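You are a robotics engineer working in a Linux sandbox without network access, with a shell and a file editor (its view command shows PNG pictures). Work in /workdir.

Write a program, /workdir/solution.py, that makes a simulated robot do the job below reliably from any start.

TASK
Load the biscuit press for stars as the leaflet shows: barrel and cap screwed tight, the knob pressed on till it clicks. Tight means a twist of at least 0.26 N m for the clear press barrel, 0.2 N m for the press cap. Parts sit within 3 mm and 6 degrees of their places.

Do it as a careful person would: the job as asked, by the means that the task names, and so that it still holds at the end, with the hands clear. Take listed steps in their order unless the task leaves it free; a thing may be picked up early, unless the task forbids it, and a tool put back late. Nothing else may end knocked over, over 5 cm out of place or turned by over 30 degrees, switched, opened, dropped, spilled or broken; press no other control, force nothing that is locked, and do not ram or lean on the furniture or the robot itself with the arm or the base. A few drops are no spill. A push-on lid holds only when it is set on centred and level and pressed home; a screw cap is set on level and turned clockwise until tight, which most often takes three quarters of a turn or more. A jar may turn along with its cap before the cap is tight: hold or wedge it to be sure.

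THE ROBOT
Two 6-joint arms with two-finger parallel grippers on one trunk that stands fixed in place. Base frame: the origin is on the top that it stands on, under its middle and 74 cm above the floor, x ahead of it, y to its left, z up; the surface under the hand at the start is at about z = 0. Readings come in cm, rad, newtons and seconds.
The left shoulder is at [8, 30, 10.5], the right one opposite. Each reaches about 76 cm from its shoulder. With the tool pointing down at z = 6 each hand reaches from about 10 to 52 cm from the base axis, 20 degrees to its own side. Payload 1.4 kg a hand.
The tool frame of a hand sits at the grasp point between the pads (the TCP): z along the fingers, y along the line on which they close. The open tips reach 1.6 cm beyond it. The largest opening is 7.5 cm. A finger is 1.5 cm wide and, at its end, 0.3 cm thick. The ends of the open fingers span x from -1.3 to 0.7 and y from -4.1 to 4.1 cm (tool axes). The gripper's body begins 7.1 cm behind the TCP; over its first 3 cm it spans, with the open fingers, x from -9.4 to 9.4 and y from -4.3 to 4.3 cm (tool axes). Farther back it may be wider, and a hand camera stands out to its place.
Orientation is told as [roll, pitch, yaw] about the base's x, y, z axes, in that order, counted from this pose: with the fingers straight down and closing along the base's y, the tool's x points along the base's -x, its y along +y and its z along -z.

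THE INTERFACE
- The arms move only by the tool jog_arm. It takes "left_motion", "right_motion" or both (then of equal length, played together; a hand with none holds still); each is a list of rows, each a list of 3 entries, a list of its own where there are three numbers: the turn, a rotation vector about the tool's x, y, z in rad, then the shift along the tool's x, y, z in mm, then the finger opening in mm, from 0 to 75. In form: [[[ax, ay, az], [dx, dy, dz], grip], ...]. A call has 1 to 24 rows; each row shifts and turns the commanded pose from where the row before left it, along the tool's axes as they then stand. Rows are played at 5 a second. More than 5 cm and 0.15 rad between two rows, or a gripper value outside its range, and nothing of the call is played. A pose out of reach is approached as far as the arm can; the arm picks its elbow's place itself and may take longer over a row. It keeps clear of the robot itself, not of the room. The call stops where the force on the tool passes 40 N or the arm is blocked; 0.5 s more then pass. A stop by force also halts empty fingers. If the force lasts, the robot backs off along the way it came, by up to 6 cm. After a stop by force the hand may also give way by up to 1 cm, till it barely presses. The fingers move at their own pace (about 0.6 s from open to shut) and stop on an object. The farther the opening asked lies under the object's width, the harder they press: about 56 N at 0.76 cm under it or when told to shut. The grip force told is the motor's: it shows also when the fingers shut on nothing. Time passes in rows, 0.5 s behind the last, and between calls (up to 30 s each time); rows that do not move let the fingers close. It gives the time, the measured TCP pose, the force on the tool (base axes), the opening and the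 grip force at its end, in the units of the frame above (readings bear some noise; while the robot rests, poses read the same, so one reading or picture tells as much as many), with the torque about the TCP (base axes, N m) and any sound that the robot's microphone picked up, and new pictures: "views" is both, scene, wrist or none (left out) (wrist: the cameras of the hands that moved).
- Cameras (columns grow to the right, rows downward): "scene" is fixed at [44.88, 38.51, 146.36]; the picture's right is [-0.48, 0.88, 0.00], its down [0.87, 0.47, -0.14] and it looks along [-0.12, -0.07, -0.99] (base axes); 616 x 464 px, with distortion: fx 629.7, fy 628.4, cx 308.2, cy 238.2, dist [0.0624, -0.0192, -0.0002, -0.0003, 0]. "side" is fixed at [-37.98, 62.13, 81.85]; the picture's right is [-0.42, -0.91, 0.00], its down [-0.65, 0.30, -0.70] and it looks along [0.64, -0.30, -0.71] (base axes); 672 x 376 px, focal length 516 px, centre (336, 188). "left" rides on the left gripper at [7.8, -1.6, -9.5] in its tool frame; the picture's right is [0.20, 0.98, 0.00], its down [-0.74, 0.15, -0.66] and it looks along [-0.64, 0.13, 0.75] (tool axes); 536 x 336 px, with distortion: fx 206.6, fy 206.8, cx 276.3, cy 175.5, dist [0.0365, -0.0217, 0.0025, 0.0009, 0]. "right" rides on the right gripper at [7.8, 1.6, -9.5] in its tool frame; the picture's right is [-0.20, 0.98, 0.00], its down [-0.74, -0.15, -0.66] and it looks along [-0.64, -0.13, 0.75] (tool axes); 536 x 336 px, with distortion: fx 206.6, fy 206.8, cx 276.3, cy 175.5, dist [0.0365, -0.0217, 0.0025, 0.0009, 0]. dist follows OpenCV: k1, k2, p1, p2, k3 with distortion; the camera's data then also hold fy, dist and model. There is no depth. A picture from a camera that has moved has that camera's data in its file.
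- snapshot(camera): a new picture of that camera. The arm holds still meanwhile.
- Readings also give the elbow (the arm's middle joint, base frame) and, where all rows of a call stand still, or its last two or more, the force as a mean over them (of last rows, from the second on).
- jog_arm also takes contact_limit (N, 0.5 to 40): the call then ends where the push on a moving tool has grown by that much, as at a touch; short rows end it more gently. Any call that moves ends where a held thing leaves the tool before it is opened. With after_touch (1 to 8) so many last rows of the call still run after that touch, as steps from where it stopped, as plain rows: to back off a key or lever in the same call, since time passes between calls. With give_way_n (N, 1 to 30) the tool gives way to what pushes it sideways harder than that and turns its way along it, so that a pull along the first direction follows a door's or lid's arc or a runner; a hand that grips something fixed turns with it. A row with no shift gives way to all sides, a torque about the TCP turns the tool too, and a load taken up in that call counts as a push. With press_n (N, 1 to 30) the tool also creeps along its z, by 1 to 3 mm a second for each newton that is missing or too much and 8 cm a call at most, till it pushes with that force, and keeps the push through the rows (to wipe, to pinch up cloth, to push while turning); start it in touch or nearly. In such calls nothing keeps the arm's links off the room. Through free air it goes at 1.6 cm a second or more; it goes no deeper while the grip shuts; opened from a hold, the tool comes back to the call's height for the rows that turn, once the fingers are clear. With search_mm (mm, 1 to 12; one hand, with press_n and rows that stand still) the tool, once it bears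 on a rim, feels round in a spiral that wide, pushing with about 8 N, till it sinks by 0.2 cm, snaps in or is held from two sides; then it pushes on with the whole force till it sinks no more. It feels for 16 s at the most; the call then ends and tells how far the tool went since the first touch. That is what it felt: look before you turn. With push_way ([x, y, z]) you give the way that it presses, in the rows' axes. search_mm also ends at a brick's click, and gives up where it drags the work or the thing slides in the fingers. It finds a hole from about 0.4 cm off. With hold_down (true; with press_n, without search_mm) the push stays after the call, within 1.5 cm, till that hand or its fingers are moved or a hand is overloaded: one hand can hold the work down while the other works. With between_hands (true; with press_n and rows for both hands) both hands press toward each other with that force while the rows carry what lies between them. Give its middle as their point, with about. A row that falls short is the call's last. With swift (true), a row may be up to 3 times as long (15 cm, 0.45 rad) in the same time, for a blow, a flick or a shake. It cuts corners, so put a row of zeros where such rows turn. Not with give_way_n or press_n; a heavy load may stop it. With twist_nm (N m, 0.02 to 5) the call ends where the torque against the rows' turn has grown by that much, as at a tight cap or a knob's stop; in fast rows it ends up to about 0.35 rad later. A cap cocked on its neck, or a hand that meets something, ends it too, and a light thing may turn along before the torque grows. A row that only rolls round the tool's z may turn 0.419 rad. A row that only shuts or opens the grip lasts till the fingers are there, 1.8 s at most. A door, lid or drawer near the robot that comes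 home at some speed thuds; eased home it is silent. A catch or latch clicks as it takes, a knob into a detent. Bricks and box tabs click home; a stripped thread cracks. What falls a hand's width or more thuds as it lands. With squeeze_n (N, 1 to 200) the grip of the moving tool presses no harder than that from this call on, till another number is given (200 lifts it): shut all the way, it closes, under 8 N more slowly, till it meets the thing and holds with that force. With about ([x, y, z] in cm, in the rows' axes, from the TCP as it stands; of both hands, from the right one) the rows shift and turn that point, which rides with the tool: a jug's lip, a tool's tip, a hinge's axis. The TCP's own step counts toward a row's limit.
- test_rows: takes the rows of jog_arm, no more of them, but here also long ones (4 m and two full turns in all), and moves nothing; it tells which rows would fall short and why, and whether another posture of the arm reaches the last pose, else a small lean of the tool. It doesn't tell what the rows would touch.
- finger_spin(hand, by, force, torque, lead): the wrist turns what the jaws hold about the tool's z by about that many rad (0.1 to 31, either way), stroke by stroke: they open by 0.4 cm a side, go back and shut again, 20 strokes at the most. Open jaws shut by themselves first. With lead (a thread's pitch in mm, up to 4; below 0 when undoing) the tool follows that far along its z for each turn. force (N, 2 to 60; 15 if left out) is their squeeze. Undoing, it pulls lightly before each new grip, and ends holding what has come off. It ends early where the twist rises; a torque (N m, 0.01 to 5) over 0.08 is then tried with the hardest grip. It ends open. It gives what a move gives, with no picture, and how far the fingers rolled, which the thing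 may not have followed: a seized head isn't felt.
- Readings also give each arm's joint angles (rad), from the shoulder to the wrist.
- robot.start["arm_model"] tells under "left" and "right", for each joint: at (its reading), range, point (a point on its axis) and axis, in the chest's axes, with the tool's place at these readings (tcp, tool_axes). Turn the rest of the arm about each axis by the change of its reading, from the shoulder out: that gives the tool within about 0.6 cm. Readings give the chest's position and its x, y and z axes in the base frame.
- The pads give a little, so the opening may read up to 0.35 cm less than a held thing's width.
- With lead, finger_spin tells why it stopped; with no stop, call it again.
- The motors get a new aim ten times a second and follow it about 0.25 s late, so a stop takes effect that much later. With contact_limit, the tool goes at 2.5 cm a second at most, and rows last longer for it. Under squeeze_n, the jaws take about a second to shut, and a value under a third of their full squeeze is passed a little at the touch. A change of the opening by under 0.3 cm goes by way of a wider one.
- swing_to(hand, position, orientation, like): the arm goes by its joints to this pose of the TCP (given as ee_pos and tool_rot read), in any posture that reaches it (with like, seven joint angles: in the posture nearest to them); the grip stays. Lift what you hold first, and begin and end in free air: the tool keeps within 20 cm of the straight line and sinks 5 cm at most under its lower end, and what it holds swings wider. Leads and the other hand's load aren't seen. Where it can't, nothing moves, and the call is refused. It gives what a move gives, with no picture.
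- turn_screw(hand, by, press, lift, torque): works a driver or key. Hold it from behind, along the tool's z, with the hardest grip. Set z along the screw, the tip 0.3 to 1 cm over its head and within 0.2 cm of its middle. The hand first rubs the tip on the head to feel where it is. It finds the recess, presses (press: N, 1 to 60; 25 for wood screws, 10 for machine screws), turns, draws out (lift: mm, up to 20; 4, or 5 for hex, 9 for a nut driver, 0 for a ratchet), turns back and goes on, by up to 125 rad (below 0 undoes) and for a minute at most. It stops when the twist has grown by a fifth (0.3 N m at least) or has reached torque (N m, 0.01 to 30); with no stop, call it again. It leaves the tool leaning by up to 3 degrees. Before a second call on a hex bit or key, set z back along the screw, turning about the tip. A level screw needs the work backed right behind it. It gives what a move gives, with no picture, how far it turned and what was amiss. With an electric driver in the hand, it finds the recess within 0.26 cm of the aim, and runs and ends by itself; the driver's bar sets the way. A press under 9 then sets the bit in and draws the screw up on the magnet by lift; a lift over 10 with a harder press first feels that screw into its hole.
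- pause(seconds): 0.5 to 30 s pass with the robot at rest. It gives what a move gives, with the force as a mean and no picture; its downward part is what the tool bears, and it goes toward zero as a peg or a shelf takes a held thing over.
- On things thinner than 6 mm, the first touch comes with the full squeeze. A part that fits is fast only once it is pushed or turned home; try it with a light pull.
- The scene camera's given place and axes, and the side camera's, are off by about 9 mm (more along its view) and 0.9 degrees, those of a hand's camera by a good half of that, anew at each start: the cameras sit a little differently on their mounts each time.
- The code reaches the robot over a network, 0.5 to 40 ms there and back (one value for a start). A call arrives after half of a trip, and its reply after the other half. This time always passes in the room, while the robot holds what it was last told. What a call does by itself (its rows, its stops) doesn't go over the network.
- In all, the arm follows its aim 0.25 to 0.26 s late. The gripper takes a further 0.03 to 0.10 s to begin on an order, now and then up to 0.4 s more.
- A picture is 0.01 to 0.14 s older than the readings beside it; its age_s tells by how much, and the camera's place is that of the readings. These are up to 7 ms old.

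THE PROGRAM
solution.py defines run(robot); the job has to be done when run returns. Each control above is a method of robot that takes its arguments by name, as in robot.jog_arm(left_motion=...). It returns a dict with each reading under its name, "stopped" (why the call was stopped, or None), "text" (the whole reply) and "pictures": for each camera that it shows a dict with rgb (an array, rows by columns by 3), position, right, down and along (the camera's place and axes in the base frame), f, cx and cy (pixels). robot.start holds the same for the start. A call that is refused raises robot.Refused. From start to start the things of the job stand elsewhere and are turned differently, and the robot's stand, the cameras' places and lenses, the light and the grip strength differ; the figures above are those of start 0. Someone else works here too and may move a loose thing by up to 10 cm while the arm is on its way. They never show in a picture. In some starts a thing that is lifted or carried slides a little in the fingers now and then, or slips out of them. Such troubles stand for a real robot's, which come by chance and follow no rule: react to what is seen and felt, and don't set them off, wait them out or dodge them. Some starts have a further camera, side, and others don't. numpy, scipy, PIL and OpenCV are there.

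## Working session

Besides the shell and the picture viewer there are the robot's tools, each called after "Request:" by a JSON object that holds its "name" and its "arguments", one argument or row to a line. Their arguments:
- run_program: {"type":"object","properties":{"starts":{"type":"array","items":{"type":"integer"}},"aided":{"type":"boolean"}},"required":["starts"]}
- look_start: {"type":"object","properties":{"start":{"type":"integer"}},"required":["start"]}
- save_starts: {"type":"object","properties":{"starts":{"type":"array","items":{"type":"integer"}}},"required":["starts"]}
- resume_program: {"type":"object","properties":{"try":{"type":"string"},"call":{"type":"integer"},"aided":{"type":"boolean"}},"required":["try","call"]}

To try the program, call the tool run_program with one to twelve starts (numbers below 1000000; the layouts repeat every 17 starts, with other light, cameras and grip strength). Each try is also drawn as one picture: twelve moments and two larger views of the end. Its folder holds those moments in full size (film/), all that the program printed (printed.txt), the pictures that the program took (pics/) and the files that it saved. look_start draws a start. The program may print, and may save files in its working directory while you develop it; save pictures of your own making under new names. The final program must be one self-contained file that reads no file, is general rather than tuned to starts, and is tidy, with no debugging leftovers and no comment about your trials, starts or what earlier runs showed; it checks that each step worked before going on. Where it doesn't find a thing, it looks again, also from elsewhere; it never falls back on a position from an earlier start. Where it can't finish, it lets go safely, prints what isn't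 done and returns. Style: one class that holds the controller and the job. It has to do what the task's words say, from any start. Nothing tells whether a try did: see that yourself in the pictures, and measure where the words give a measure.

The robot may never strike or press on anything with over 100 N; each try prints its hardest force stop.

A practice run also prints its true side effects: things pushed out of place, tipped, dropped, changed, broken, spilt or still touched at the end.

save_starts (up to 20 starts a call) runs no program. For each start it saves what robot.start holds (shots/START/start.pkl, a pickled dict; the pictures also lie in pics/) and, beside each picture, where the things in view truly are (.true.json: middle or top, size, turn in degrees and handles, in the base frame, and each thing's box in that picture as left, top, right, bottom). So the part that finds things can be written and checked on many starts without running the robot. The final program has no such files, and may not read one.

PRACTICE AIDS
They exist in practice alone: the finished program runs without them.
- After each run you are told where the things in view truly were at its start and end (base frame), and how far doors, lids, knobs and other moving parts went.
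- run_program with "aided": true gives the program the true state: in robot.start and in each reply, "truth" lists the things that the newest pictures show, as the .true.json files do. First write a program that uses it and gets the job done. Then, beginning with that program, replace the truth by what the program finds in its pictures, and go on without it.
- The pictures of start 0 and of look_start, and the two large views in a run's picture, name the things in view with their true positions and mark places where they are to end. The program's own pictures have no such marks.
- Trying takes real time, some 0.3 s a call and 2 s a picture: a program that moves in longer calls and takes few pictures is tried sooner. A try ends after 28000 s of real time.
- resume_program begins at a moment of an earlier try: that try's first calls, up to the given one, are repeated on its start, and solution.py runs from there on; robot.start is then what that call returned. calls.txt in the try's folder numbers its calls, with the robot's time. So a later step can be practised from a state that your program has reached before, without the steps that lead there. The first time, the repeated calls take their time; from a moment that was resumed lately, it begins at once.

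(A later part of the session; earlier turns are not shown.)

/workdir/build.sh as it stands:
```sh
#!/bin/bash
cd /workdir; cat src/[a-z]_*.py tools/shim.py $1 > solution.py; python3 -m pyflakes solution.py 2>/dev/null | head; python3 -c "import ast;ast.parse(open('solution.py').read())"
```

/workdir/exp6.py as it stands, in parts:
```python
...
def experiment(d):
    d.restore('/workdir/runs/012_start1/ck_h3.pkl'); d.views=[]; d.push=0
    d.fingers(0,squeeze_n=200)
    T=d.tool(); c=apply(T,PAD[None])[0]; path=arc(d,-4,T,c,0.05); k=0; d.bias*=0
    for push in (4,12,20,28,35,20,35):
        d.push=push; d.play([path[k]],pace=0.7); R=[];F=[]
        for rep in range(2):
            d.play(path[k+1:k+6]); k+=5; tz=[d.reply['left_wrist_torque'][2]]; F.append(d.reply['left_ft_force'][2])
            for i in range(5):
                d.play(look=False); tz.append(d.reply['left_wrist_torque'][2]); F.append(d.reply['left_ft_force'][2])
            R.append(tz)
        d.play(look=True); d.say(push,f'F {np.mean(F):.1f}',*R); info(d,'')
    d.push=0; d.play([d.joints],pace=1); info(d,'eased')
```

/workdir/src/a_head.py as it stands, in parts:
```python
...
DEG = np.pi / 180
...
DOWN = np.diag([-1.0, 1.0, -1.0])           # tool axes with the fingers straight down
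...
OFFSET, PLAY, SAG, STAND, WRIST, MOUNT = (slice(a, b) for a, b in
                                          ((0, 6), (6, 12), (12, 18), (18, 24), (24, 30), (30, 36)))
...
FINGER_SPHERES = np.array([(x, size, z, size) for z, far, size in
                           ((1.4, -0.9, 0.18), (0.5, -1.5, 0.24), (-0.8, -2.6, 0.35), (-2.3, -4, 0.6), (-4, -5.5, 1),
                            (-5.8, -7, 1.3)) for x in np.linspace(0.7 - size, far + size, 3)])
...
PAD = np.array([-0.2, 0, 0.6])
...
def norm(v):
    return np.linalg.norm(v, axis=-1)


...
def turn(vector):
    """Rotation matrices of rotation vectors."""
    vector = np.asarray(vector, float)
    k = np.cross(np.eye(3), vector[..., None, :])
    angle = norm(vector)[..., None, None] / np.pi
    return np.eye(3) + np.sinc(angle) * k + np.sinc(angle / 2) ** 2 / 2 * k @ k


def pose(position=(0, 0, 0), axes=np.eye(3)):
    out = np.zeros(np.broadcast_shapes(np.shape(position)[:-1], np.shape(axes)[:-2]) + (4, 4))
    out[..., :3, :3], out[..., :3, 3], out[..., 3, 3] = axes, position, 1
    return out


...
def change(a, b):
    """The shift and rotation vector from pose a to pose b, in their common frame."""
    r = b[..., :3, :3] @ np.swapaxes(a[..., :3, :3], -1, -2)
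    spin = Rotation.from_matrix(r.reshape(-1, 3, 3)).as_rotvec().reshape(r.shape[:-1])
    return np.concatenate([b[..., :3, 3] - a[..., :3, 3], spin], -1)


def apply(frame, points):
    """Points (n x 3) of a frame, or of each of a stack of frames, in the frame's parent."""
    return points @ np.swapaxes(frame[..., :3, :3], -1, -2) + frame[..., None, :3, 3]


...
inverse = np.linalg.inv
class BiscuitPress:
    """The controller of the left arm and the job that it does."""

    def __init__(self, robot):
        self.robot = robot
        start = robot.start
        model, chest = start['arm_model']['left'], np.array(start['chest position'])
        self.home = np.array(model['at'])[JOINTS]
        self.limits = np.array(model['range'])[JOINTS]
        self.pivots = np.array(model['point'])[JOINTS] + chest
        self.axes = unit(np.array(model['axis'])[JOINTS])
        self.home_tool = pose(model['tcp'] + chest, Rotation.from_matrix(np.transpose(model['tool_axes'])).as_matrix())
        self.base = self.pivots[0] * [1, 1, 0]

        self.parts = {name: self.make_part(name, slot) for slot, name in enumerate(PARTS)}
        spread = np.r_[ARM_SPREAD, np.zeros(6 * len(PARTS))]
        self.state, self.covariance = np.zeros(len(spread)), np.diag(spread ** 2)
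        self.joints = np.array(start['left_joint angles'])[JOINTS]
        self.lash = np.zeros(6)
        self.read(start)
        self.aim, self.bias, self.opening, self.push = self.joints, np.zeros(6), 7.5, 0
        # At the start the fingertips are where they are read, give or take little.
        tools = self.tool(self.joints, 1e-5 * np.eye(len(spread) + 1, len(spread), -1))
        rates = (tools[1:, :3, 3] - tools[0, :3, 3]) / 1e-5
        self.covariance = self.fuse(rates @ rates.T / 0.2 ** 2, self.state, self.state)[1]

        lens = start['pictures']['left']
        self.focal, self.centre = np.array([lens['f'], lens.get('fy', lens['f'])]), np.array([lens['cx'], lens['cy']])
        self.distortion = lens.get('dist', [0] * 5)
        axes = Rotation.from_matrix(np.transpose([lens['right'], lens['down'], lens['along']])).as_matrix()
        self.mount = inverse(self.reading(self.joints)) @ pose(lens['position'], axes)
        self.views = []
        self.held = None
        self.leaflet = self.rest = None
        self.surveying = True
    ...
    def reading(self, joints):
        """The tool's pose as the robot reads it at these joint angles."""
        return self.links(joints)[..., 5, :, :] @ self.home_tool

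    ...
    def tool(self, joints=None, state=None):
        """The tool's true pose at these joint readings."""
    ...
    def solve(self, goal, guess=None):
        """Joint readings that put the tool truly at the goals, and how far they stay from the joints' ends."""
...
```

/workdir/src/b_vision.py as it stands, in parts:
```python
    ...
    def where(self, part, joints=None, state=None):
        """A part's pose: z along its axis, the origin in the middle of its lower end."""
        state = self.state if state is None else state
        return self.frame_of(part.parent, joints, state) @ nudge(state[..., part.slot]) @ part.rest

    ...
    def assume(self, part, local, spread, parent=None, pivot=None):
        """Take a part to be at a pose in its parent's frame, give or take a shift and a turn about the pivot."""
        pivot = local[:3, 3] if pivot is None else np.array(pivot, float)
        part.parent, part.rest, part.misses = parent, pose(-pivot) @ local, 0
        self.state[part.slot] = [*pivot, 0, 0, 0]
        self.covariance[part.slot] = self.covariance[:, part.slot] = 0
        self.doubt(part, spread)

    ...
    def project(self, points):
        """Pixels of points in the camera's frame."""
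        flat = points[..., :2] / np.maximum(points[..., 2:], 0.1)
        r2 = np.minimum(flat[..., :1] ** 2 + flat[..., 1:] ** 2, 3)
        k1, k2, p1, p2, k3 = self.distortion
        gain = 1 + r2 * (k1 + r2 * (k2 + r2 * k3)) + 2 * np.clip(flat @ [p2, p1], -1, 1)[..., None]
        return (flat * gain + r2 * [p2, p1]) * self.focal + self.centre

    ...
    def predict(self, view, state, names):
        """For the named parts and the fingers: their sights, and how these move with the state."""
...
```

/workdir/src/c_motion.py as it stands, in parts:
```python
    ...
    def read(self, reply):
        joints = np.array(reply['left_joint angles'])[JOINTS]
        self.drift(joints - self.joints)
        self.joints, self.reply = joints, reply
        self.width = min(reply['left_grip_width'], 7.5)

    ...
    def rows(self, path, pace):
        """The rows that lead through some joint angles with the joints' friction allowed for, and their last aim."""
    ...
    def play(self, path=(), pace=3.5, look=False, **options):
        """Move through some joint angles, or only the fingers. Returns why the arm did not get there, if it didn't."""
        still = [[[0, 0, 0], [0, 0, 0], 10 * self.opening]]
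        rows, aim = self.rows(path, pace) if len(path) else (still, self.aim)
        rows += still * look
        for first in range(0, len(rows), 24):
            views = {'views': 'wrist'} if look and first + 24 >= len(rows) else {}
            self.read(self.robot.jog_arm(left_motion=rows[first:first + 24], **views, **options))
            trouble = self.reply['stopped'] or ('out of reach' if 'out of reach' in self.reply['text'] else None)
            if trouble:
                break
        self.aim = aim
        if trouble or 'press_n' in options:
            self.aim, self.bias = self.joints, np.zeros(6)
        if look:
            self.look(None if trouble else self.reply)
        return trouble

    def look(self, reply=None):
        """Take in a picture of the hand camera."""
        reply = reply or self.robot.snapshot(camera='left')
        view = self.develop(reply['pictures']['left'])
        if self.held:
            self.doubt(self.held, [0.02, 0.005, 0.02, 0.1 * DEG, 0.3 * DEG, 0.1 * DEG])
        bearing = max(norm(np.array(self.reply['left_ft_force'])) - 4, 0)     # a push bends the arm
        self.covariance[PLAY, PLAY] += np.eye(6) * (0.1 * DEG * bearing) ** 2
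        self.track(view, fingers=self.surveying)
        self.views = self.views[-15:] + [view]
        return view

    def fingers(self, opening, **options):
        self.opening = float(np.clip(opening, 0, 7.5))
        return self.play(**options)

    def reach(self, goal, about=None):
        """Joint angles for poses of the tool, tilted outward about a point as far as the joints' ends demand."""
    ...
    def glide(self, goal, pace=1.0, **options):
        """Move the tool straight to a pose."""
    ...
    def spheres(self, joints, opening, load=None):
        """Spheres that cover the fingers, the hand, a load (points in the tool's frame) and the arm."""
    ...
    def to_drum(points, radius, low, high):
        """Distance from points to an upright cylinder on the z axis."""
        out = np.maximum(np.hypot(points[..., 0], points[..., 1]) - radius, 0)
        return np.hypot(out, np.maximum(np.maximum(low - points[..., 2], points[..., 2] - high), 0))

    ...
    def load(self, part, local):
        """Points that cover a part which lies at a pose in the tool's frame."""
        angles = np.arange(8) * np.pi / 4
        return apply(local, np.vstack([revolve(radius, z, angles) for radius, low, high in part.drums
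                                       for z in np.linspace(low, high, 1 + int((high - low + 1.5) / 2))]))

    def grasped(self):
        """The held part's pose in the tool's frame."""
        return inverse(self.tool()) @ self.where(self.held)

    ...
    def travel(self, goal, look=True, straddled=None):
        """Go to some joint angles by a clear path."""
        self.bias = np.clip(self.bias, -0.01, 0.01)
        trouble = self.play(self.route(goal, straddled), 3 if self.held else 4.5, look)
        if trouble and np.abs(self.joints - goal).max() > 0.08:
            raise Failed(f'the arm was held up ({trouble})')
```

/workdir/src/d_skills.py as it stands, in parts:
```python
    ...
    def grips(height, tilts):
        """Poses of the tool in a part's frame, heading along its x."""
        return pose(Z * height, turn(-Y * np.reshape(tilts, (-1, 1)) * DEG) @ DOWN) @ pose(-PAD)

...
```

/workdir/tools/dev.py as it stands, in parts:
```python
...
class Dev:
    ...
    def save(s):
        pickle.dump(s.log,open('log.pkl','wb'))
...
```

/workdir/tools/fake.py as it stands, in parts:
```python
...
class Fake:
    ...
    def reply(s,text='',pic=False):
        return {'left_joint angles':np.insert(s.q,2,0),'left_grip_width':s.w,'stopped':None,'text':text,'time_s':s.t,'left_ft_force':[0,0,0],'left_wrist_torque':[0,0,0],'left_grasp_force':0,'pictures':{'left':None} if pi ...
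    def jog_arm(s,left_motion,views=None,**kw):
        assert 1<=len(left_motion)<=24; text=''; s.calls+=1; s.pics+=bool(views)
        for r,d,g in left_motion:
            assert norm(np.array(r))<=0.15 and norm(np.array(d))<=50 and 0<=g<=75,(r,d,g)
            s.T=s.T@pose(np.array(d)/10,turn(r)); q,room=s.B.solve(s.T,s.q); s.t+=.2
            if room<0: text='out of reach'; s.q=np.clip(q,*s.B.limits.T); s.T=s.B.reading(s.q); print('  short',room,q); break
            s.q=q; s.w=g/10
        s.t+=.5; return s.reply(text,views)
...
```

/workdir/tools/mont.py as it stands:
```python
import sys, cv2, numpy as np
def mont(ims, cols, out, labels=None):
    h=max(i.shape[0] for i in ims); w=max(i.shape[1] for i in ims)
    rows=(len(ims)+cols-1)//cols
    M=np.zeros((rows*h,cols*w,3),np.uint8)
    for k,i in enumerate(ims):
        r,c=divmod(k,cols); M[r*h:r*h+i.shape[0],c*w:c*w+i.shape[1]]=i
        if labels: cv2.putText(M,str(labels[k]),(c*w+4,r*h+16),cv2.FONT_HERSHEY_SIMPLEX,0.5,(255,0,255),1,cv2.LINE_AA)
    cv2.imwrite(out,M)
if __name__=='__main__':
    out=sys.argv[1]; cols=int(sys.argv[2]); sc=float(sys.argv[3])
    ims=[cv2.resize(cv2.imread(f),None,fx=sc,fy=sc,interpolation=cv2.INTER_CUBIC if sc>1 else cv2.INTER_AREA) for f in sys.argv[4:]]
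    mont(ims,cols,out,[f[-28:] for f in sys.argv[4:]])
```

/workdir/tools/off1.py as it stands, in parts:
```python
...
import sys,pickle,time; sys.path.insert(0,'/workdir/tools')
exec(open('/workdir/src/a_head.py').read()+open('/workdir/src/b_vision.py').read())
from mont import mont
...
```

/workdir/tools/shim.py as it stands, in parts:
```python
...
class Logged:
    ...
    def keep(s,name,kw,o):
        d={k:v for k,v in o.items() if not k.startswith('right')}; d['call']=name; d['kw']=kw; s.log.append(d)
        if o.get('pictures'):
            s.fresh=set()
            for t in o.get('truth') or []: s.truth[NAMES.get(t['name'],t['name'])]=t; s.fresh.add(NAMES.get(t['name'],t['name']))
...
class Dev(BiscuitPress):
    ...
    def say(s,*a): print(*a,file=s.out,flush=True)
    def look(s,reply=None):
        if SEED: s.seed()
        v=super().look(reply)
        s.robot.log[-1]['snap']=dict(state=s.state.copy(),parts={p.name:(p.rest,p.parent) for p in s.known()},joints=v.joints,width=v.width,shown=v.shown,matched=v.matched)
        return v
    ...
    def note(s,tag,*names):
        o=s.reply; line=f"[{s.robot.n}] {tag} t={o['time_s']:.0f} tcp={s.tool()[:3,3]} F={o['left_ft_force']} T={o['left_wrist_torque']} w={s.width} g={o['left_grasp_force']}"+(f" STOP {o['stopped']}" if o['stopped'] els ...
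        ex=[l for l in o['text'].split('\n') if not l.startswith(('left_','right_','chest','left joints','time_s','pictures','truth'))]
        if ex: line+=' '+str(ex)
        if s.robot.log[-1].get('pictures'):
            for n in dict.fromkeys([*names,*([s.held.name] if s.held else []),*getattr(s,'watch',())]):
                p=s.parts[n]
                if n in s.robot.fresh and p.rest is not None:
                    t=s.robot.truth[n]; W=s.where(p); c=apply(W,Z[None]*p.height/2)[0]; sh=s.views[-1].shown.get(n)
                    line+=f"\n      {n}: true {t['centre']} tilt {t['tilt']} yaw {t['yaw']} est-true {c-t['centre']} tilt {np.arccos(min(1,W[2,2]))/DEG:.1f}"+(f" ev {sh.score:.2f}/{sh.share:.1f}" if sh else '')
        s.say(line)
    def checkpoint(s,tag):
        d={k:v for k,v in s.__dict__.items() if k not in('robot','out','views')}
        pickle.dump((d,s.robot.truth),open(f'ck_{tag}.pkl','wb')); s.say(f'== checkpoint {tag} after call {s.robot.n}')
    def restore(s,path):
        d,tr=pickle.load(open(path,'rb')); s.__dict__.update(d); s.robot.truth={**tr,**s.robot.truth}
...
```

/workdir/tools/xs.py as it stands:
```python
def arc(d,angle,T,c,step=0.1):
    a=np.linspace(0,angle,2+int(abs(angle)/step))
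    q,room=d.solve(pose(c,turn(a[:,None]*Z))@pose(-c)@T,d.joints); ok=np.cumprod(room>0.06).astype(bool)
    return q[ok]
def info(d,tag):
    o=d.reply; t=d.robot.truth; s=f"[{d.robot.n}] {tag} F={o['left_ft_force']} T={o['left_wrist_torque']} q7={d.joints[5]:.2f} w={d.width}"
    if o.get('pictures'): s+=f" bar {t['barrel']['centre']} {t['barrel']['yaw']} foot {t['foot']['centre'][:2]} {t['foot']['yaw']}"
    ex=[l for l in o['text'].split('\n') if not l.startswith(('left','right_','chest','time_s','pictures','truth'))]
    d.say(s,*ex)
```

View /workdir/out/m.png

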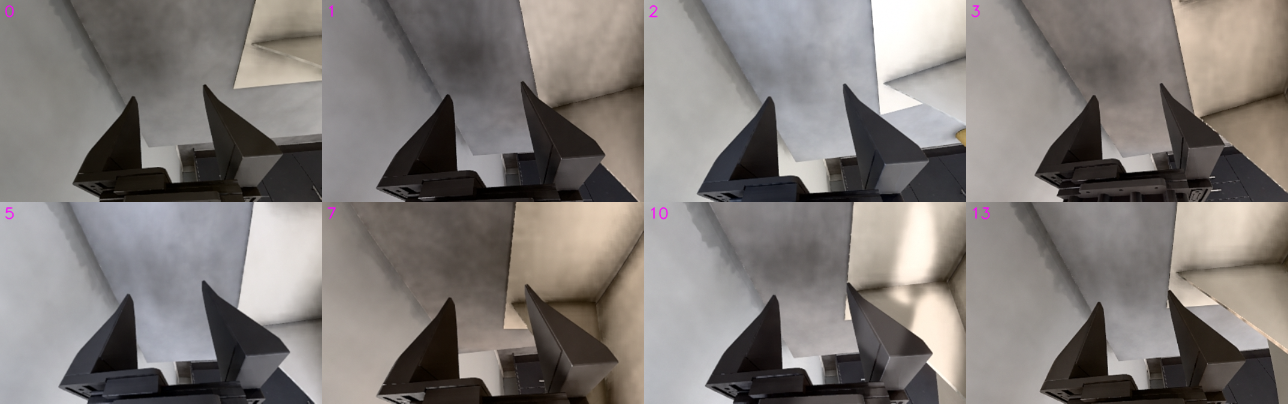

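```bash
cd /workdir; grep -n "left" src/*.py | grep -v '"""' | cut -c1-170; python3 - <<'EOF'
import re
a=open('/workdir/src/a_head.py').read()
a=a.replace("def __init__(self, robot):\n        self.robot = robot","def __init__(self, robot, side='left'):\n        self.robot, self.side = robot, side")
a=a.replace("start['arm_model']['left']","start['arm_model'][side]").replace("start['left_joint angles']","start[side + '_joint angles']").replace("start['pictures']['left']","start['pictures'][side]")
open('/workdir/src/a_head.py','w').write(a)
c=open('/workdir/src/c_motion.py').read()
c=c.replace("reply['left_joint angles']","reply[self.side + '_joint angles']").replace("reply['left_grip_width']","reply[self.side + '_grip_width']")
c=c.replace("self.robot.jog_arm(left_motion=rows[first:first + 24], **views, **options)","self.robot.jog_arm(**{self.side + '_motion': rows[first:first + 24]}, **views, **options)")
c=c.replace("camera='left'","camera=self.side").replace("reply['pictures']['left']","reply['pictures'][self.side]").replace("self.reply['left_ft_force']","self.reply[self.side + '_ft_force']")
open('/workdir/src/c_motion.py','w').write(c)
EOF
cat > tools/meet.py <<'EOF'
import sys,pickle,glob
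exec(''.join(open(f).read() for f in sorted(glob.glob('/workdir/src/[a-z]_*.py'))))
np.set_printoptions(precision=2,suppress=True,linewidth=200)
st=pickle.load(open('/workdir/shots/1/start.pkl','rb'))
L=BiscuitPress(Record(start=st)); R=BiscuitPress(Record(start=st),'right')
def env(c,r):   # worst-case leaflet, clutter and pole
    n=np.array([0,0.807,0.59]); d1=(c-[0,7,0])@n; d2=c[...,2]-26.5
    top=np.hypot(c[...,1]+12.3,d2)
    g=np.where((d1>0)&(d2>0)&((c-[0,-12.3,26.5])@[0,-0.59,0.807]>0)&(c[...,1]>-12.3),top,np.maximum(d1,d2))
    g=np.where(c[...,1]<-26,99,g)
    return (np.minimum(np.minimum(g,c[...,2]-10+99*(np.abs(c[...,1])>26)),np.hypot(c[...,0],c[...,1])-3)-r).min(-1)
def frames(p):
    S=pose(p[...,:3],turn(np.concatenate([p[...,3:5],0*p[...,:1]],-1)*DEG))
    hl=S@pose(axes=turn(p[...,5:6]*DEG*Z)); hr=S@pose(axes=turn(p[...,6:7]*DEG*Z))
    return S,hl,hr@pose(Z*2.2,turn(-Y*p[...,7:8]*DEG)@DOWN)@pose(-PAD)
def rate(p,verbose=False):
    S,hl,tr=frames(p); out={}
    qr,rr=R.solve(tr); qb,rb=R.solve(tr@pose(-6*Z),qr); out['rroom']=np.minimum(rr,rb)*20
    cr,radr=R.spheres(qr,7.5); cb,_=R.spheres(qb,7.5); out['renv']=np.minimum(env(cr,radr),env(cb,radr))
    loc=apply(inverse(S),cr[:,2*len(FINGER_SPHERES):]); out['rstack']=(L.to_drum(loc,3,0,15)-radr[2*len(FINGER_SPHERES):]).min(-1)
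    for tag,h,tilt,w in (('b',12.3,20,5.1),('c',13.6,21,6)):
        for a in (0.1,-0.5):
            ql,rl=L.solve(hl@pose(axes=turn(a*Z))@L.grips(h,[tilt])[0]); cl,radl=L.spheres(ql,w)
            out[f'{tag}{a}room']=rl*30; out[f'{tag}{a}env']=env(cl,radl)
            out[f'{tag}{a}hh']=(norm(cl[:,:,None]-cr[:,None])-radl[:,None]-radr).min((1,2))
    m=np.min(list(out.values()),0)
    if verbose: print({k:round(float(v[0]),1) for k,v in out.items()},qr[0],ql[0])
    return np.minimum(m,3)*10-0.25*norm(p[:,3:5])-0.5*p[:,2]-3*np.abs(qr[:,4]-np.pi/2)
if __name__=='__main__':
    rng=np.random.default_rng(int(sys.argv[1])); mu=np.array([26,12,21,-12,-8,-40,62,90.]); sd=np.array([5,4,3,8,8,20,12,6.])
    for it in range(14):
        P=mu+sd*rng.normal(size=(200,8)); s=rate(P); top=P[np.argsort(-s)[:20]]; mu=top.mean(0); sd=0.5*sd+0.6*top.std(0)
    print(mu,rate(mu[None],True))
EOF
python3 tools/meet.py 0 & python3 tools/meet.py 1; wait
```

```text
src/a_head.py:137:        model, chest = start['arm_model']['left'], np.array(start['chest position'])
src/a_head.py:148:        self.joints = np.array(start['left_joint angles'])[JOINTS]
src/a_head.py:157:        lens = start['pictures']['left']
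src/c_motion.py:4:        joints = np.array(reply['left_joint angles'])[JOINTS]
src/c_motion.py:7:        self.width = min(reply['left_grip_width'], 7.5)
src/c_motion.py:39:            self.read(self.robot.jog_arm(left_motion=rows[first:first + 24], **views, **options))
src/c_motion.py:52:        reply = reply or self.robot.snapshot(camera='left')
src/c_motion.py:53:        view = self.develop(reply['pictures']['left'])
src/c_motion.py:56:        bearing = max(norm(np.array(self.reply['left_ft_force'])) - 4, 0)     # a push bends the arm
src/d_skills.py:33:        text = self.robot.test_rows(left_motion=[[step[3:].tolist(), (step[:3] * 10).tolist(), 10 * self.opening]
{'rroom': 20.6, 'renv': 3.5, 'rstack': 3.7, 'b0.1room': 9.3, 'b0.1env': 18.1, 'b0.1hh': 3.8, 'b-0.5room': 9.0, 'b-0.5env': 20.4, 'b-0.5hh': 4.0, 'c0.1room': 8.1, 'c0.1env': 18.3, 'c0.1hh': 3.7, 'c-0.5room': 7.4, 'c-0.5env': 20.5, 'c-0.5hh': 4.0} [ 1.15  0.05  1.64  0.38  1.5  -0.6 ] [ 0.19 -0.64  1.57  1.29  1.02 -0.34]
[ 27.74  12.63  23.44 -28.88 -24.73 -18.16  80.33  83.87] [8.58]
{'rroom': 22.7, 'renv': 3.5, 'rstack': 3.8, 'b0.1room': 7.0, 'b0.1env': 17.2, 'b0.1hh': 3.8, 'b-0.5room': 7.7, 'b-0.5env': 20.7, 'b-0.5hh': 3.9, 'c0.1room': 5.9, 'c0.1env': 17.4, 'c0.1hh': 3.7, 'c-0.5room': 6.2, 'c-0.5env': 21.5, 'c-0.5hh': 3.8} [ 1.16  0.07  1.68  0.29  1.52 -0.55] [ 0.12 -0.62  1.56  1.33  1.05 -0.21]
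[ 27.62  13.89  22.36 -27.62 -22.41  -6.34  78.55  84.3 ] [9.78]
```

```bash
cd /workdir; sed -i 's/return np.minimum(m,3)\*10-0.25\*norm(p\[:,3:5\])-0.5\*p\[:,2\]/return np.minimum(m,2.5)*20-LW*norm(p[:,3:5])-0.5*p[:,2]/; s/c\[...,2\]-10+99/c[...,2]-CL+99/; s/^def env/LW=float(sys.argv[2]); CL=float(sys.argv[3])\ndef env/; s/range(14)/range(22)/' tools/meet.py; (python3 tools/meet.py 0 1 10; python3 tools/meet.py 2 1 4) > /tmp/a & (python3 tools/meet.py 1 0.5 9;python3 tools/meet.py 3 0.5 4) >/tmp/b; wait; cat /tmp/a /tmp/b | sed "s/'//g"
```

```text
{rroom: 23.4, renv: 2.7, rstack: 3.1, b0.1room: 4.6, b0.1env: 18.1, b0.1hh: 3.0, b-0.5room: 5.2, b-0.5env: 21.1, b-0.5hh: 3.1, c0.1room: 3.5, c0.1env: 18.1, c0.1hh: 2.9, c-0.5room: 4.1, c-0.5env: 21.9, c-0.5hh: 3.0} [ 1.14  0.09  1.76  0.09  1.54 -0.46] [ 0.33 -0.45  1.39  1.4   1.28 -0.23]
[ 29.43  15.26  21.47 -18.23 -19.57 -10.54  74.12  79.92] [12.42]
{rroom: 23.5, renv: 2.8, rstack: 3.0, b0.1room: 4.6, b0.1env: 18.7, b0.1hh: 3.0, b-0.5room: 4.5, b-0.5env: 20.8, b-0.5hh: 3.1, c0.1room: 3.5, c0.1env: 18.8, c0.1hh: 2.8, c-0.5room: 3.2, c-0.5env: 20.7, c-0.5hh: 3.1} [ 1.15  0.07  1.76  0.12  1.53 -0.46] [ 0.37 -0.48  1.4   1.43  1.27 -0.34]
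[ 28.18  15.15  21.52 -17.87 -19.97 -18.63  76.24  79.28] [12.3]
{rroom: 24.6, renv: 2.7, rstack: 3.0, b0.1room: 4.9, b0.1env: 18.5, b0.1hh: 2.9, b-0.5room: 5.0, b-0.5env: 21.9, b-0.5hh: 3.0, c0.1room: 3.8, c0.1env: 18.7, c0.1hh: 2.7, c-0.5room: 3.8, c-0.5env: 22.1, c-0.5hh: 2.9} [ 1.15  0.08  1.72  0.19  1.56 -0.44] [ 0.28 -0.45  1.41  1.41  1.19 -0.3 ]
[ 28.84  14.47  21.33 -20.63 -18.02 -14.09  74.07  79.22] [25.61]
{rroom: 23.8, renv: 2.9, rstack: 3.1, b0.1room: 4.9, b0.1env: 18.7, b0.1hh: 3.1, b-0.5room: 4.9, b-0.5env: 22.0, b-0.5hh: 3.1, c0.1room: 3.8, c0.1env: 18.8, c0.1hh: 2.8, c-0.5room: 3.6, c-0.5env: 22.1, c-0.5hh: 3.1} [ 1.15  0.09  1.75  0.12  1.56 -0.45] [ 0.28 -0.46  1.41  1.42  1.21 -0.31]
[ 28.83  15.22  21.29 -19.38 -18.96 -14.12  74.15  79.95] [25.75]
```

```bash
cd /workdir; cat >> tools/meet.py <<'EOF'
EOF
cat > /tmp/p.py <<'EOF'
import sys; sys.argv=['x','0','1','10']
exec(open('/workdir/tools/meet.py').read().split("if __name__")[0])
p=np.array([[29,15,21.5,-19,-19,-14,75,80.]]); rate(p,True)
S,hl,tr=frames(p); pre=R.solve(tr@pose(-7*Z))[0][0]; print(pre)
for B in ([-0.3,-0.2,1.45,0.1,1.55,-0.45],[-0.3,-0.25,1.5,0.1,1.55,-0.45],[-0.3,-0.15,1.45,0.1,1.57,0]):
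    B=np.array(B); C=B.copy(); C[0]=pre[0]
    for a,b in ((B,C),(C,pre)):
        q=np.linspace(a,b,12); c,r=R.spheres(q,7.5); print(env(c,r),R.tool(q[-1])[:3,3], c[...,2].min(-1)[-1])
    # against the left hand and the stack
    ql=L.solve(hl@L.grips(12.3,[20])[0])[0]; cl,rl=L.spheres(ql[0],6); q=np.vstack([np.linspace(B,C,12),np.linspace(C,pre,12)]); c,r=R.spheres(q,7.5)
    print('hh',(norm(cl[:,None,None]-c)-rl[:,None,None]-r).min((0,2))[6:],'stack',(L.to_drum(apply(inverse(S[0]),c),3.7,0,21)-r).min(-1)[6:])
EOF
python3 /tmp/p.py
```

```text
{'rroom': 23.8, 'renv': 2.7, 'rstack': 3.1, 'b0.1room': 4.7, 'b0.1env': 18.5, 'b0.1hh': 3.1, 'b-0.5room': 4.8, 'b-0.5env': 21.2, 'b-0.5hh': 3.1, 'c0.1room': 3.6, 'c0.1env': 18.6, 'c0.1hh': 2.9, 'c-0.5room': 3.6, 'c-0.5env': 21.9, 'c-0.5hh': 3.1} [ 1.14  0.08  1.75  0.13  1.53 -0.45] [ 0.31 -0.45  1.39  1.42  1.24 -0.29]
[ 1.13 -0.16  1.88  0.24  1.52 -0.46]
[22.37 22.77 23.18 19.78 19.78 12.67 12.67 12.67 12.7  11.45 11.45 10.3 ] [25.62  7.7  51.21] 20.86074680977074
[10.3  10.77 10.75 10.38 10.01  9.62  8.77  7.55  6.29  4.98  3.64  2.27] [25.7   9.09 26.16] 20.937548652978453
hh [26.69 22.36 18.45 14.29  9.43  6.18  6.18  4.72  4.    3.45  3.06  3.    3.07  3.05  3.07  4.34  6.11  7.59] stack [30.31 26.09 22.05 18.14 13.64 10.67 10.67  8.73  7.15  5.97  4.92  4.01  3.29  2.79  2.52  2.51  2.79  3.31]
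[21.89 22.46 23.04 19.49 19.49 12.38 12.38 12.38 12.38 12.8  13.53  9.62] [25.06  6.54 50.92] 20.742833406209627
[ 9.62 10.11 10.52 10.18  9.84  9.34  8.27  7.15  5.99  4.79  3.55  2.27] [25.7   9.09 26.16] 20.937548652978453
hh [26.73 22.6  18.83 14.55 10.    7.12  7.12  5.73  5.    4.3   3.87  3.59  3.61  3.5   3.43  4.55  6.22  7.59] stack [30.31 26.25 22.43 18.38 14.11 11.31 11.31  9.42  7.89  6.66  5.56  4.59  3.8   3.22  2.86  2.74  2.9   3.31]
[22.9  23.14 23.38 19.73  9.42  9.42  9.42  9.62 10.78 11.25 11.25 11.25] [25.06 10.21 48.7 ] 20.952788736872215
[11.25 10.91 10.56 10.21  9.85  9.48  8.68  7.4   6.11  4.83  3.55  2.27] [25.7   9.09 26.16] 20.937548652978453
hh [26.12 21.18 16.51 11.8   6.53  3.87  3.87  2.62  2.24  1.93  1.84  1.78  2.23  2.38  2.78  4.3   6.05  7.59] stack [28.33 24.08 19.87 15.44 10.84  8.35  8.35  6.41  4.92  4.03  3.3   2.74  2.35  2.18  2.15  2.34  2.74  3.31]
```

```bash
cd /workdir; sed -i 's/^for B in .*/for B in ([-0.3,-0.45,1.9,0.1,1.55,-0.45],[-0.3,-0.4,1.85,0.1,1.55,-0.45],[-0.3,-0.35,1.9,-0.1,1.55,-0.45],[-0.3,-0.3,1.75,0.05,1.55,-0.45]):/' /tmp/p.py; python3 /tmp/p.py | tail -12 | cut -c1-220
```

```text
[20.55 21.78 14.74  9.99  9.99  2.99  2.99  2.99  2.99  2.99  3.69  5.1 ] [23.81  3.9  39.73] 20.01931286168442
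[5.1  4.83 4.69 4.51 4.3  4.07 3.82 3.55 3.26 2.95 2.62 2.27] [25.7   9.09 26.16] 20.937548652978453
hh [25.92 22.1  18.68 14.72 10.99  8.97  8.97  8.32  7.74  7.37  6.89  6.32  5.95  5.9   6.17  6.73  7.22  7.59] stack [26.7  23.2  18.94 14.91 11.66  9.87  9.87  8.97  8.12  7.33  6.58  5.9   5.27  4.69  4.2   3.8   3.5
[20.8  21.86 17.19 10.53 10.53  3.53  3.53  3.53  3.53  3.62  4.65  6.25] [24.33  4.99 40.27] 20.237130304165323
[6.25 5.9  5.66 5.36 5.04 4.7  4.34 3.96 3.56 3.15 2.72 2.27] [25.7   9.09 26.16] 20.937548652978453
hh [25.67 21.7  18.1  14.15 10.05  7.78  7.78  7.26  6.84  6.54  6.15  5.65  5.36  5.43  5.84  6.53  7.11  7.59] stack [26.65 23.02 18.81 14.52 10.97  8.88  8.88  8.05  7.26  6.53  5.86  5.27  4.73  4.25  3.86  3.58  3.3
[21.11 22.01 16.79 10.19 10.19  3.11  3.11  3.11  3.11  3.96  5.92  8.13] [25.28  7.   40.78] 20.430634986677394
[8.13 7.67 7.19 6.69 6.18 5.65 5.12 4.56 4.   3.43 2.86 2.27] [25.7   9.09 26.16] 20.937548652978453
hh [25.24 21.1  17.1  13.3   8.46  5.63  5.63  5.23  4.97  4.88  4.62  4.25  4.13  4.48  5.21  6.15  6.91  7.59] stack [26.27 22.25 18.34 13.79  9.6   6.84  6.84  6.08  5.4   4.79  4.26  3.83  3.5   3.27  3.11  3.07  3.1
[21.47 22.2  18.86 12.22 12.22  5.17  5.17  5.17  5.17  5.83  7.44  9.34] [25.45  7.36 42.39] 20.59934324828965
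[9.34 8.74 8.23 7.64 7.03 6.39 5.74 5.08 4.4  3.7  2.99 2.27] [25.7   9.09 26.16] 20.937548652978453
hh [25.3  21.16 17.08 13.2   8.33  5.34  5.34  4.98  4.63  4.53  4.48  4.17  3.92  4.15  4.87  5.91  6.79  7.59] stack [27.   22.94 18.97 14.35 10.04  7.06  7.06  6.27  5.54  4.89  4.33  3.86  3.5   3.22  3.06  3.02  3.1
```

```bash
cd /workdir; cat tools/xs.py > exp7.py; cat >> exp7.py <<'EOF'
SEED=False
MEETING=pose([29,15,21.5],turn(np.array([-19,-19,0])*DEG))
WAIT=np.array([-0.3,-0.3,1.75,0.05,1.55,-0.45])
def twist(d,a,P):
    o=d.reply; out=[]
    for s in ('left','right'):
        out.append(a@(np.array(o[s+'_wrist_torque'])+np.cross(np.array(o[s+'_ee_pos'])-P,o[s+'_ft_force'])/100))
    return np.array(out)
def experiment(d):
    o=BiscuitPress(d.robot,'right'); o.look(d.robot.start)
    d.restore('/workdir/runs/012_start1/ck_h3.pkl'); d.views=[]; d.push=0; d.side='left'
    foot,bar=d.parts['foot'],d.parts['barrel']
    d.fingers(0,squeeze_n=200)
    o.play([o.joints*[0,1,1,1,1,1]+[WAIT[0],0,0,0,0,0]],4.5,look=True); o.play(np.linspace(o.joints,WAIT,4)[1:],4.5,look=True)
    d.say('mount',o.state[MOUNT],o.reply['stopped'])
    local=inverse(d.tool())@d.where(foot); T=d.tool(); now=np.arctan2(*(-T[1::-1,0]))
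    local=inverse(T)@pose(d.where(foot)[:3,3],turn(Z*now))
    d.assume(foot,local,[0.12, 0.04, 0.1, 1 * DEG, 2 * DEG, 0.5 * DEG],'hand',PAD); d.held=foot
    d.assume(bar,pose(Z*2.4),[.01,.01,.03,0,0,0],'foot')
    d.glide(pose(Z*2.5)@d.tool(),look=True); d.note('lifted','barrel')
    d.travel(d.reach(MEETING@pose(axes=turn(-14*DEG*Z))@inverse(d.grasped()))[0]); d.note('there','barrel')
    d.checkpoint('there')
    of,ob=o.parts['foot'],o.parts['barrel']
    o.assume(of,d.where(foot),[.3,.3,.3,DEG,DEG,DEG]); o.assume(ob,pose(Z*2.4),np.zeros(6),'foot')
    grip=pose(axes=turn(89*DEG*Z))@o.grips(2.2,[80])[0]
    goal=lambda back: o.where(of)@grip@pose(-back*Z)
    pre=o.solve(goal(7),WAIT+[1.4,0,0,0,0,0])[0]
    r=o.play(np.linspace(WAIT,np.r_[pre[0],WAIT[1:]],8)[1:].tolist()+np.linspace(np.r_[pre[0],WAIT[1:]],pre,4)[1:].tolist(),4.5,look=True)
    def rep(tag):
        v=o.views[-1]; d.say(tag,o.reply['stopped'],'tcp',o.tool()[:3,3],'read',o.reply['right_ee_pos'],'F',o.reply['right_ft_force'],'w',o.width,'miss',change(np.eye(4),inverse(o.tool())@goal(0)),{k:(round(float(s.score),2),round(float(s.share),1)) for k,s in v.shown.items()})
        from PIL import Image
        rgb=o.reply['pictures']['right']['rgb'].copy()
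        for n,s in o.predict(v,o.state,['foot','barrel','fingers']).items():
            for u in o.project(s.points): cv2.circle(rgb,tuple(np.int32(u)),0,(0,255,0))
        Image.fromarray(rgb).save(f'r_{tag}.png')
    rep('pre')
    for k,back in enumerate((7,4,0)):
        o.play([o.solve(goal(back),o.joints)[0]],1.5,look=True); rep(f'in{k}')
    o.fingers(0,squeeze_n=200,look=True); rep('shut')
    d.play(look=True); d.note('held','barrel')
    W=d.where(foot); a,P=W[:3,2],W[:3,3]; T=d.tool()
    d.say('zero',twist(d,a,P))
    for k in range(1,14):
        q=d.solve(pose(P,turn(-0.025*k*a))@pose(-P)@T,d.joints)[0]
        rows,aim=d.rows([q],1); 
        if k==1: q0=d.joints; lag=aim-q
        poses=d.reading(np.array([d.aim,q+lag])); st=change(np.eye(4),inverse(poses[0])@poses[1])
        d.read(d.robot.jog_arm(left_motion=[[st[3:].tolist(),(st[:3]*10).tolist(),0]],views='wrist')); d.aim=q+lag
        d.say(k,twist(d,a,P),d.reply['left_ft_force'],d.reply['right_ft_force'],d.reply['left_joint angles'][6]); info(d,'')
EOF
./build.sh exp7.py; sed -i "s/d={k:v for k,v in o.items() if not k.startswith('right')}/d=dict(o)/" tools/shim.py; ./build.sh exp7.py
```

```text
(no output)
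```

Request:
{"name": "resume_program", "arguments": {
  "try": "012_start1",
  "call": 238,
  "aided": true
}}

```text
start 1: the program ran to its end; ended at 314 s after 8 calls; force stops 1, the hardest at 40 N; side effects: dp barrel is still touched; picture: runs/016_start1/film.png
truly, at the start (base frame, cm): press foot middle [36.0, 27.3, 1.6], turned -130.0 degrees; star disc middle [50.0, 19.6, 2.0], turned 178.0 degrees; sealing ring middle [50.5, 34.3, 2.0], turned 178.0 degrees; roll of chilled dough middle [66.8, 1.9, 4.5], turned -164.0 degrees; plunger middle [24.8, 30.7, 5.0], turned -170.0 degrees; brass stop sleeve middle [33.3, 35.7, 1.1], turned -46.0 degrees; clear press barrel middle [21.7, 22.5, 5.5], turned -151.0 degrees; press cap middle [33.5, 8.9, 1.4], turned 53.0 degrees; palm knob middle [12.4, 18.6, 1.7], turned -52.0 degrees; clover disc middle [50.3, 26.9, 2.0], turned 178.0 degrees; disc rest middle [50.2, 23.3, 0.9], turned 88.0 degrees; leaflet middle [39.8, -13.1, 13.3], turned -168.0 degrees; ribbon disc middle [49.8, 12.2, 2.0], turned 178.0 degrees; dough dish middle [63.0, 15.5, 0.5], turned -180.0 degrees
truly, at the end (base frame, cm): press foot middle [27.7, 16.1, 22.1], turned 10.0 degrees; star disc middle [27.6, 16.3, 22.2], turned 30.0 degrees; sealing ring middle [27.4, 16.3, 22.6], turned -97.0 degrees; roll of chilled dough middle [66.8, 1.9, 4.5], turned -164.0 degrees; plunger middle [24.8, 30.7, 5.0], turned -170.0 degrees; brass stop sleeve middle [33.3, 35.7, 1.1], turned -46.0 degrees; clear press barrel middle [25.9, 18.0, 27.8], turned -30.0 degrees; press cap middle [33.5, 8.9, 1.4], turned 53.0 degrees; palm knob middle [12.4, 18.6, 1.7], turned -52.0 degrees; leaflet middle [39.8, -13.1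, 13.3], turned -168.0 degrees; ribbon disc middle [49.8, 12.2, 2.0], turned 178.0 degrees; clover disc middle [50.3, 26.9, 2.0], turned 178.0 degrees; disc rest middle [50.1, 23.3, 0.9], turned 88.0 degrees
 "solution.py", line 910, in run
    try: experiment(d)
         ~~~~~~~~~~^^^
  File "solution.py", line 957, in experiment
    rep('pre')
    ~~~^^^^^^^
  File "solution.py", line 953, in rep
    rgb=o.reply['pictures']['right']['rgb'].copy()
        ~~~~~~~~~~~~~~~~~~~^^^^^^^^^
KeyError: 'right'
```

```bash
cd /workdir; R=$(ls -dt runs/*|head -1); cat $R/dev.txt | cut -c1-260 | sed 's/est-true/d/; s/  */ /g' | grep -v "^\[.*\] F=.*q7" ; grep "q7" $R/dev.txt | sed 's/.*bar/bar/' | tr '\n' ';' ; python3 - <<EOF
import sys,glob,cv2; sys.path.insert(0,'tools')
from mont import mont
f=['$R/r_%s.png'%t for t in ('pre','in0','in1','in2','shut')]
mont([cv2.imread(x) for x in f if cv2.imread(x) is not None],3,'out/m.png',list(range(5)))
EOF
```

```text
mount [ 0.4 0.04 0.37 -0.01 0. -0. ] stopped in row 4 (right hand): the arm was blocked (forearm on something outside); the commanded pose is now the measured one
[5] lifted t=308 tcp=[33.7 19.23 14.68] F=[0.0, 0.5, -2.6] T=[-0.01, 0.01, -0.01] w=5.07 g=51.7 ['stops so far: 1']
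 barrel: true [33.9, 19.5, 9.9] tilt 0 yaw 74.0 d [-0.16 0.1 -0. ] tilt 0.1 ev 0.56/0.8
 foot: true [33.9, 19.5, 3.6] tilt 0 yaw 113.0 d [-0.15 0.09 -0.03] tilt 0.1 ev 0.51/0.7
[6] there t=312 tcp=[24.42 19.54 32.36] F=[-1.2, -0.4, -2.4] T=[0.04, 0.04, 0.04] w=5.07 g=51.3 ['stops so far: 1']
 barrel: true [26.2, 17.8, 28.1] tilt 25 yaw -30.0 d [-0.04 0.19 0.08] tilt 25.6 ev 0.57/0.8
 foot: true [28.1, 15.8, 22.5] tilt 25 yaw 10.0 d [-0.02 0.24 -0.04] tilt 25.6 ev 0.49/0.7
== checkpoint there after call 6
pre stopped in row 7 (right hand): the force on the tool passed its limit at 40 N (the readings are from after the stop); the commanded pose is now the measured one tcp [ 48.1 -37.63 19.65] read [48.11, -37.57, 19.64] F [0.7, 0.4, 0.3] w 7.5 miss [ 9.81 52
Traceback (most recent call last):
 File "solution.py", line 910, in run
 try: experiment(d)
 ~~~~~~~~~~^^^
 File "solution.py", line 957, in experiment
 rep('pre')
 ~~~^^^^^^^
 File "solution.py", line 953, in rep
 rgb=o.reply['pictures']['right']['rgb'].copy()
 ~~~~~~~~~~~~~~~~~~~^^^^^^^^^
KeyError: 'right'
[ WARN:0@0.008] global loadsave.cpp:275 findDecoder imread_('runs/016_start1/r_pre.png'): can't open/read file: check file path/integrity
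[ WARN:0@0.008] global loadsave.cpp:275 findDecoder imread_('runs/016_start1/r_in0.png'): can't open/read file: check file path/integrity
[ WARN:0@0.008] global loadsave.cpp:275 findDecoder imread_('runs/016_start1/r_in1.png'): can't open/read file: check file path/integrity
[ WARN:0@0.008] global loadsave.cpp:275 findDecoder imread_('runs/016_start1/r_in2.png'): can't open/read file: check file path/integrity
[ WARN:0@0.008] global loadsave.cpp:275 findDecoder imread_('runs/016_start1/r_shut.png'): can't open/read file: check file path/integrity
Traceback (most recent call last):
  File "<stdin>", line 4, in <module>
  File "/workdir/tools/mont.py", line 3, in mont
    h=max(i.shape[0] for i in ims); w=max(i.shape[1] for i in ims)
ValueError: max() iterable argument is empty
```

View /workdir/out/m.png

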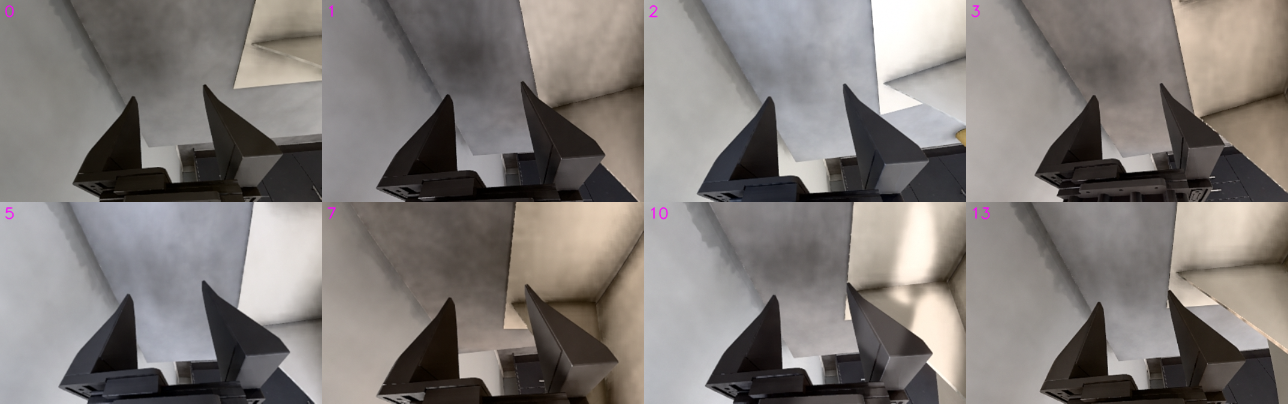

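```bash
cd /workdir; python3 - <<'EOF'
import pickle,cv2,numpy as np,sys
sys.path.insert(0,'tools')
from mont import mont
L=pickle.load(open('runs/016_start1/log.pkl','rb'))
ims=[]
for i,o in enumerate(L):
    if 'right_ee_pos' in o: print(i,o['call'],o['right_ee_pos'],o['right_joint angles'],o['right_elbow'],o['right_ft_force'],(o.get('stopped') or '')[:90])
    if 'right' in (o.get('pictures') or {}): ims.append(o['pictures']['right']['rgb'][...,::-1].copy())
ims.append(cv2.resize(cv2.imread('shots/1/pics/000_side.png'),(600,336)))
ims.append(cv2.resize(cv2.imread('shots/1/pics/000_scene.png'),(446,336)))
mont(ims,3,'out/m.png',list(range(len(ims))))
EOF
```

```text
0 start [39.68, -29.65, 12.13] [0.007, 0.457, 0.0, 1.281, 1.433, 1.566, 0.009] [19.5, -29.95, 34.05] [0.5, 0.2, -0.1] 
1 jog_arm [39.68, -29.65, 12.13] [0.007, 0.457, 0.0, 1.281, 1.433, 1.566, 0.009] [19.5, -29.95, 34.05] [-0.6, 0.1, 0.2] 
2 jog_arm [39.06, -36.57, 12.17] [-0.199, 0.457, 0.0, 1.278, 1.436, 1.567, 0.01] [19.44, -32.75, 34.22] [-0.8, 3.2, 0.4] 
3 jog_arm [41.56, -37.09, 11.66] [-0.195, 0.408, 0.0, 1.349, 1.26, 1.564, -0.04] [18.21, -32.33, 34.72] [-0.3, -0.6, -0.5] stopped in row 4 (right hand): the arm was blocked (forearm on something outside); the com
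5 jog_arm [41.55, -37.1, 11.67] [-0.195, 0.408, 0.0, 1.351, 1.26, 1.564, -0.04] [18.21, -32.33, 34.72] [0.6, 0.1, -0.8] 
6 jog_arm [41.55, -37.1, 11.67] [-0.195, 0.408, 0.0, 1.351, 1.26, 1.564, -0.04] [18.21, -32.33, 34.72] [0.3, 1.0, 0.0] 
7 jog_arm [48.11, -37.57, 19.64] [-0.162, 0.14, 0.0, 1.506, 0.794, 1.559, -0.195] [11.57, -31.07, 36.41] [0.7, 0.4, 0.3] stopped in row 7 (right hand): the force on the tool passed its limit at 40 N (the reading
```

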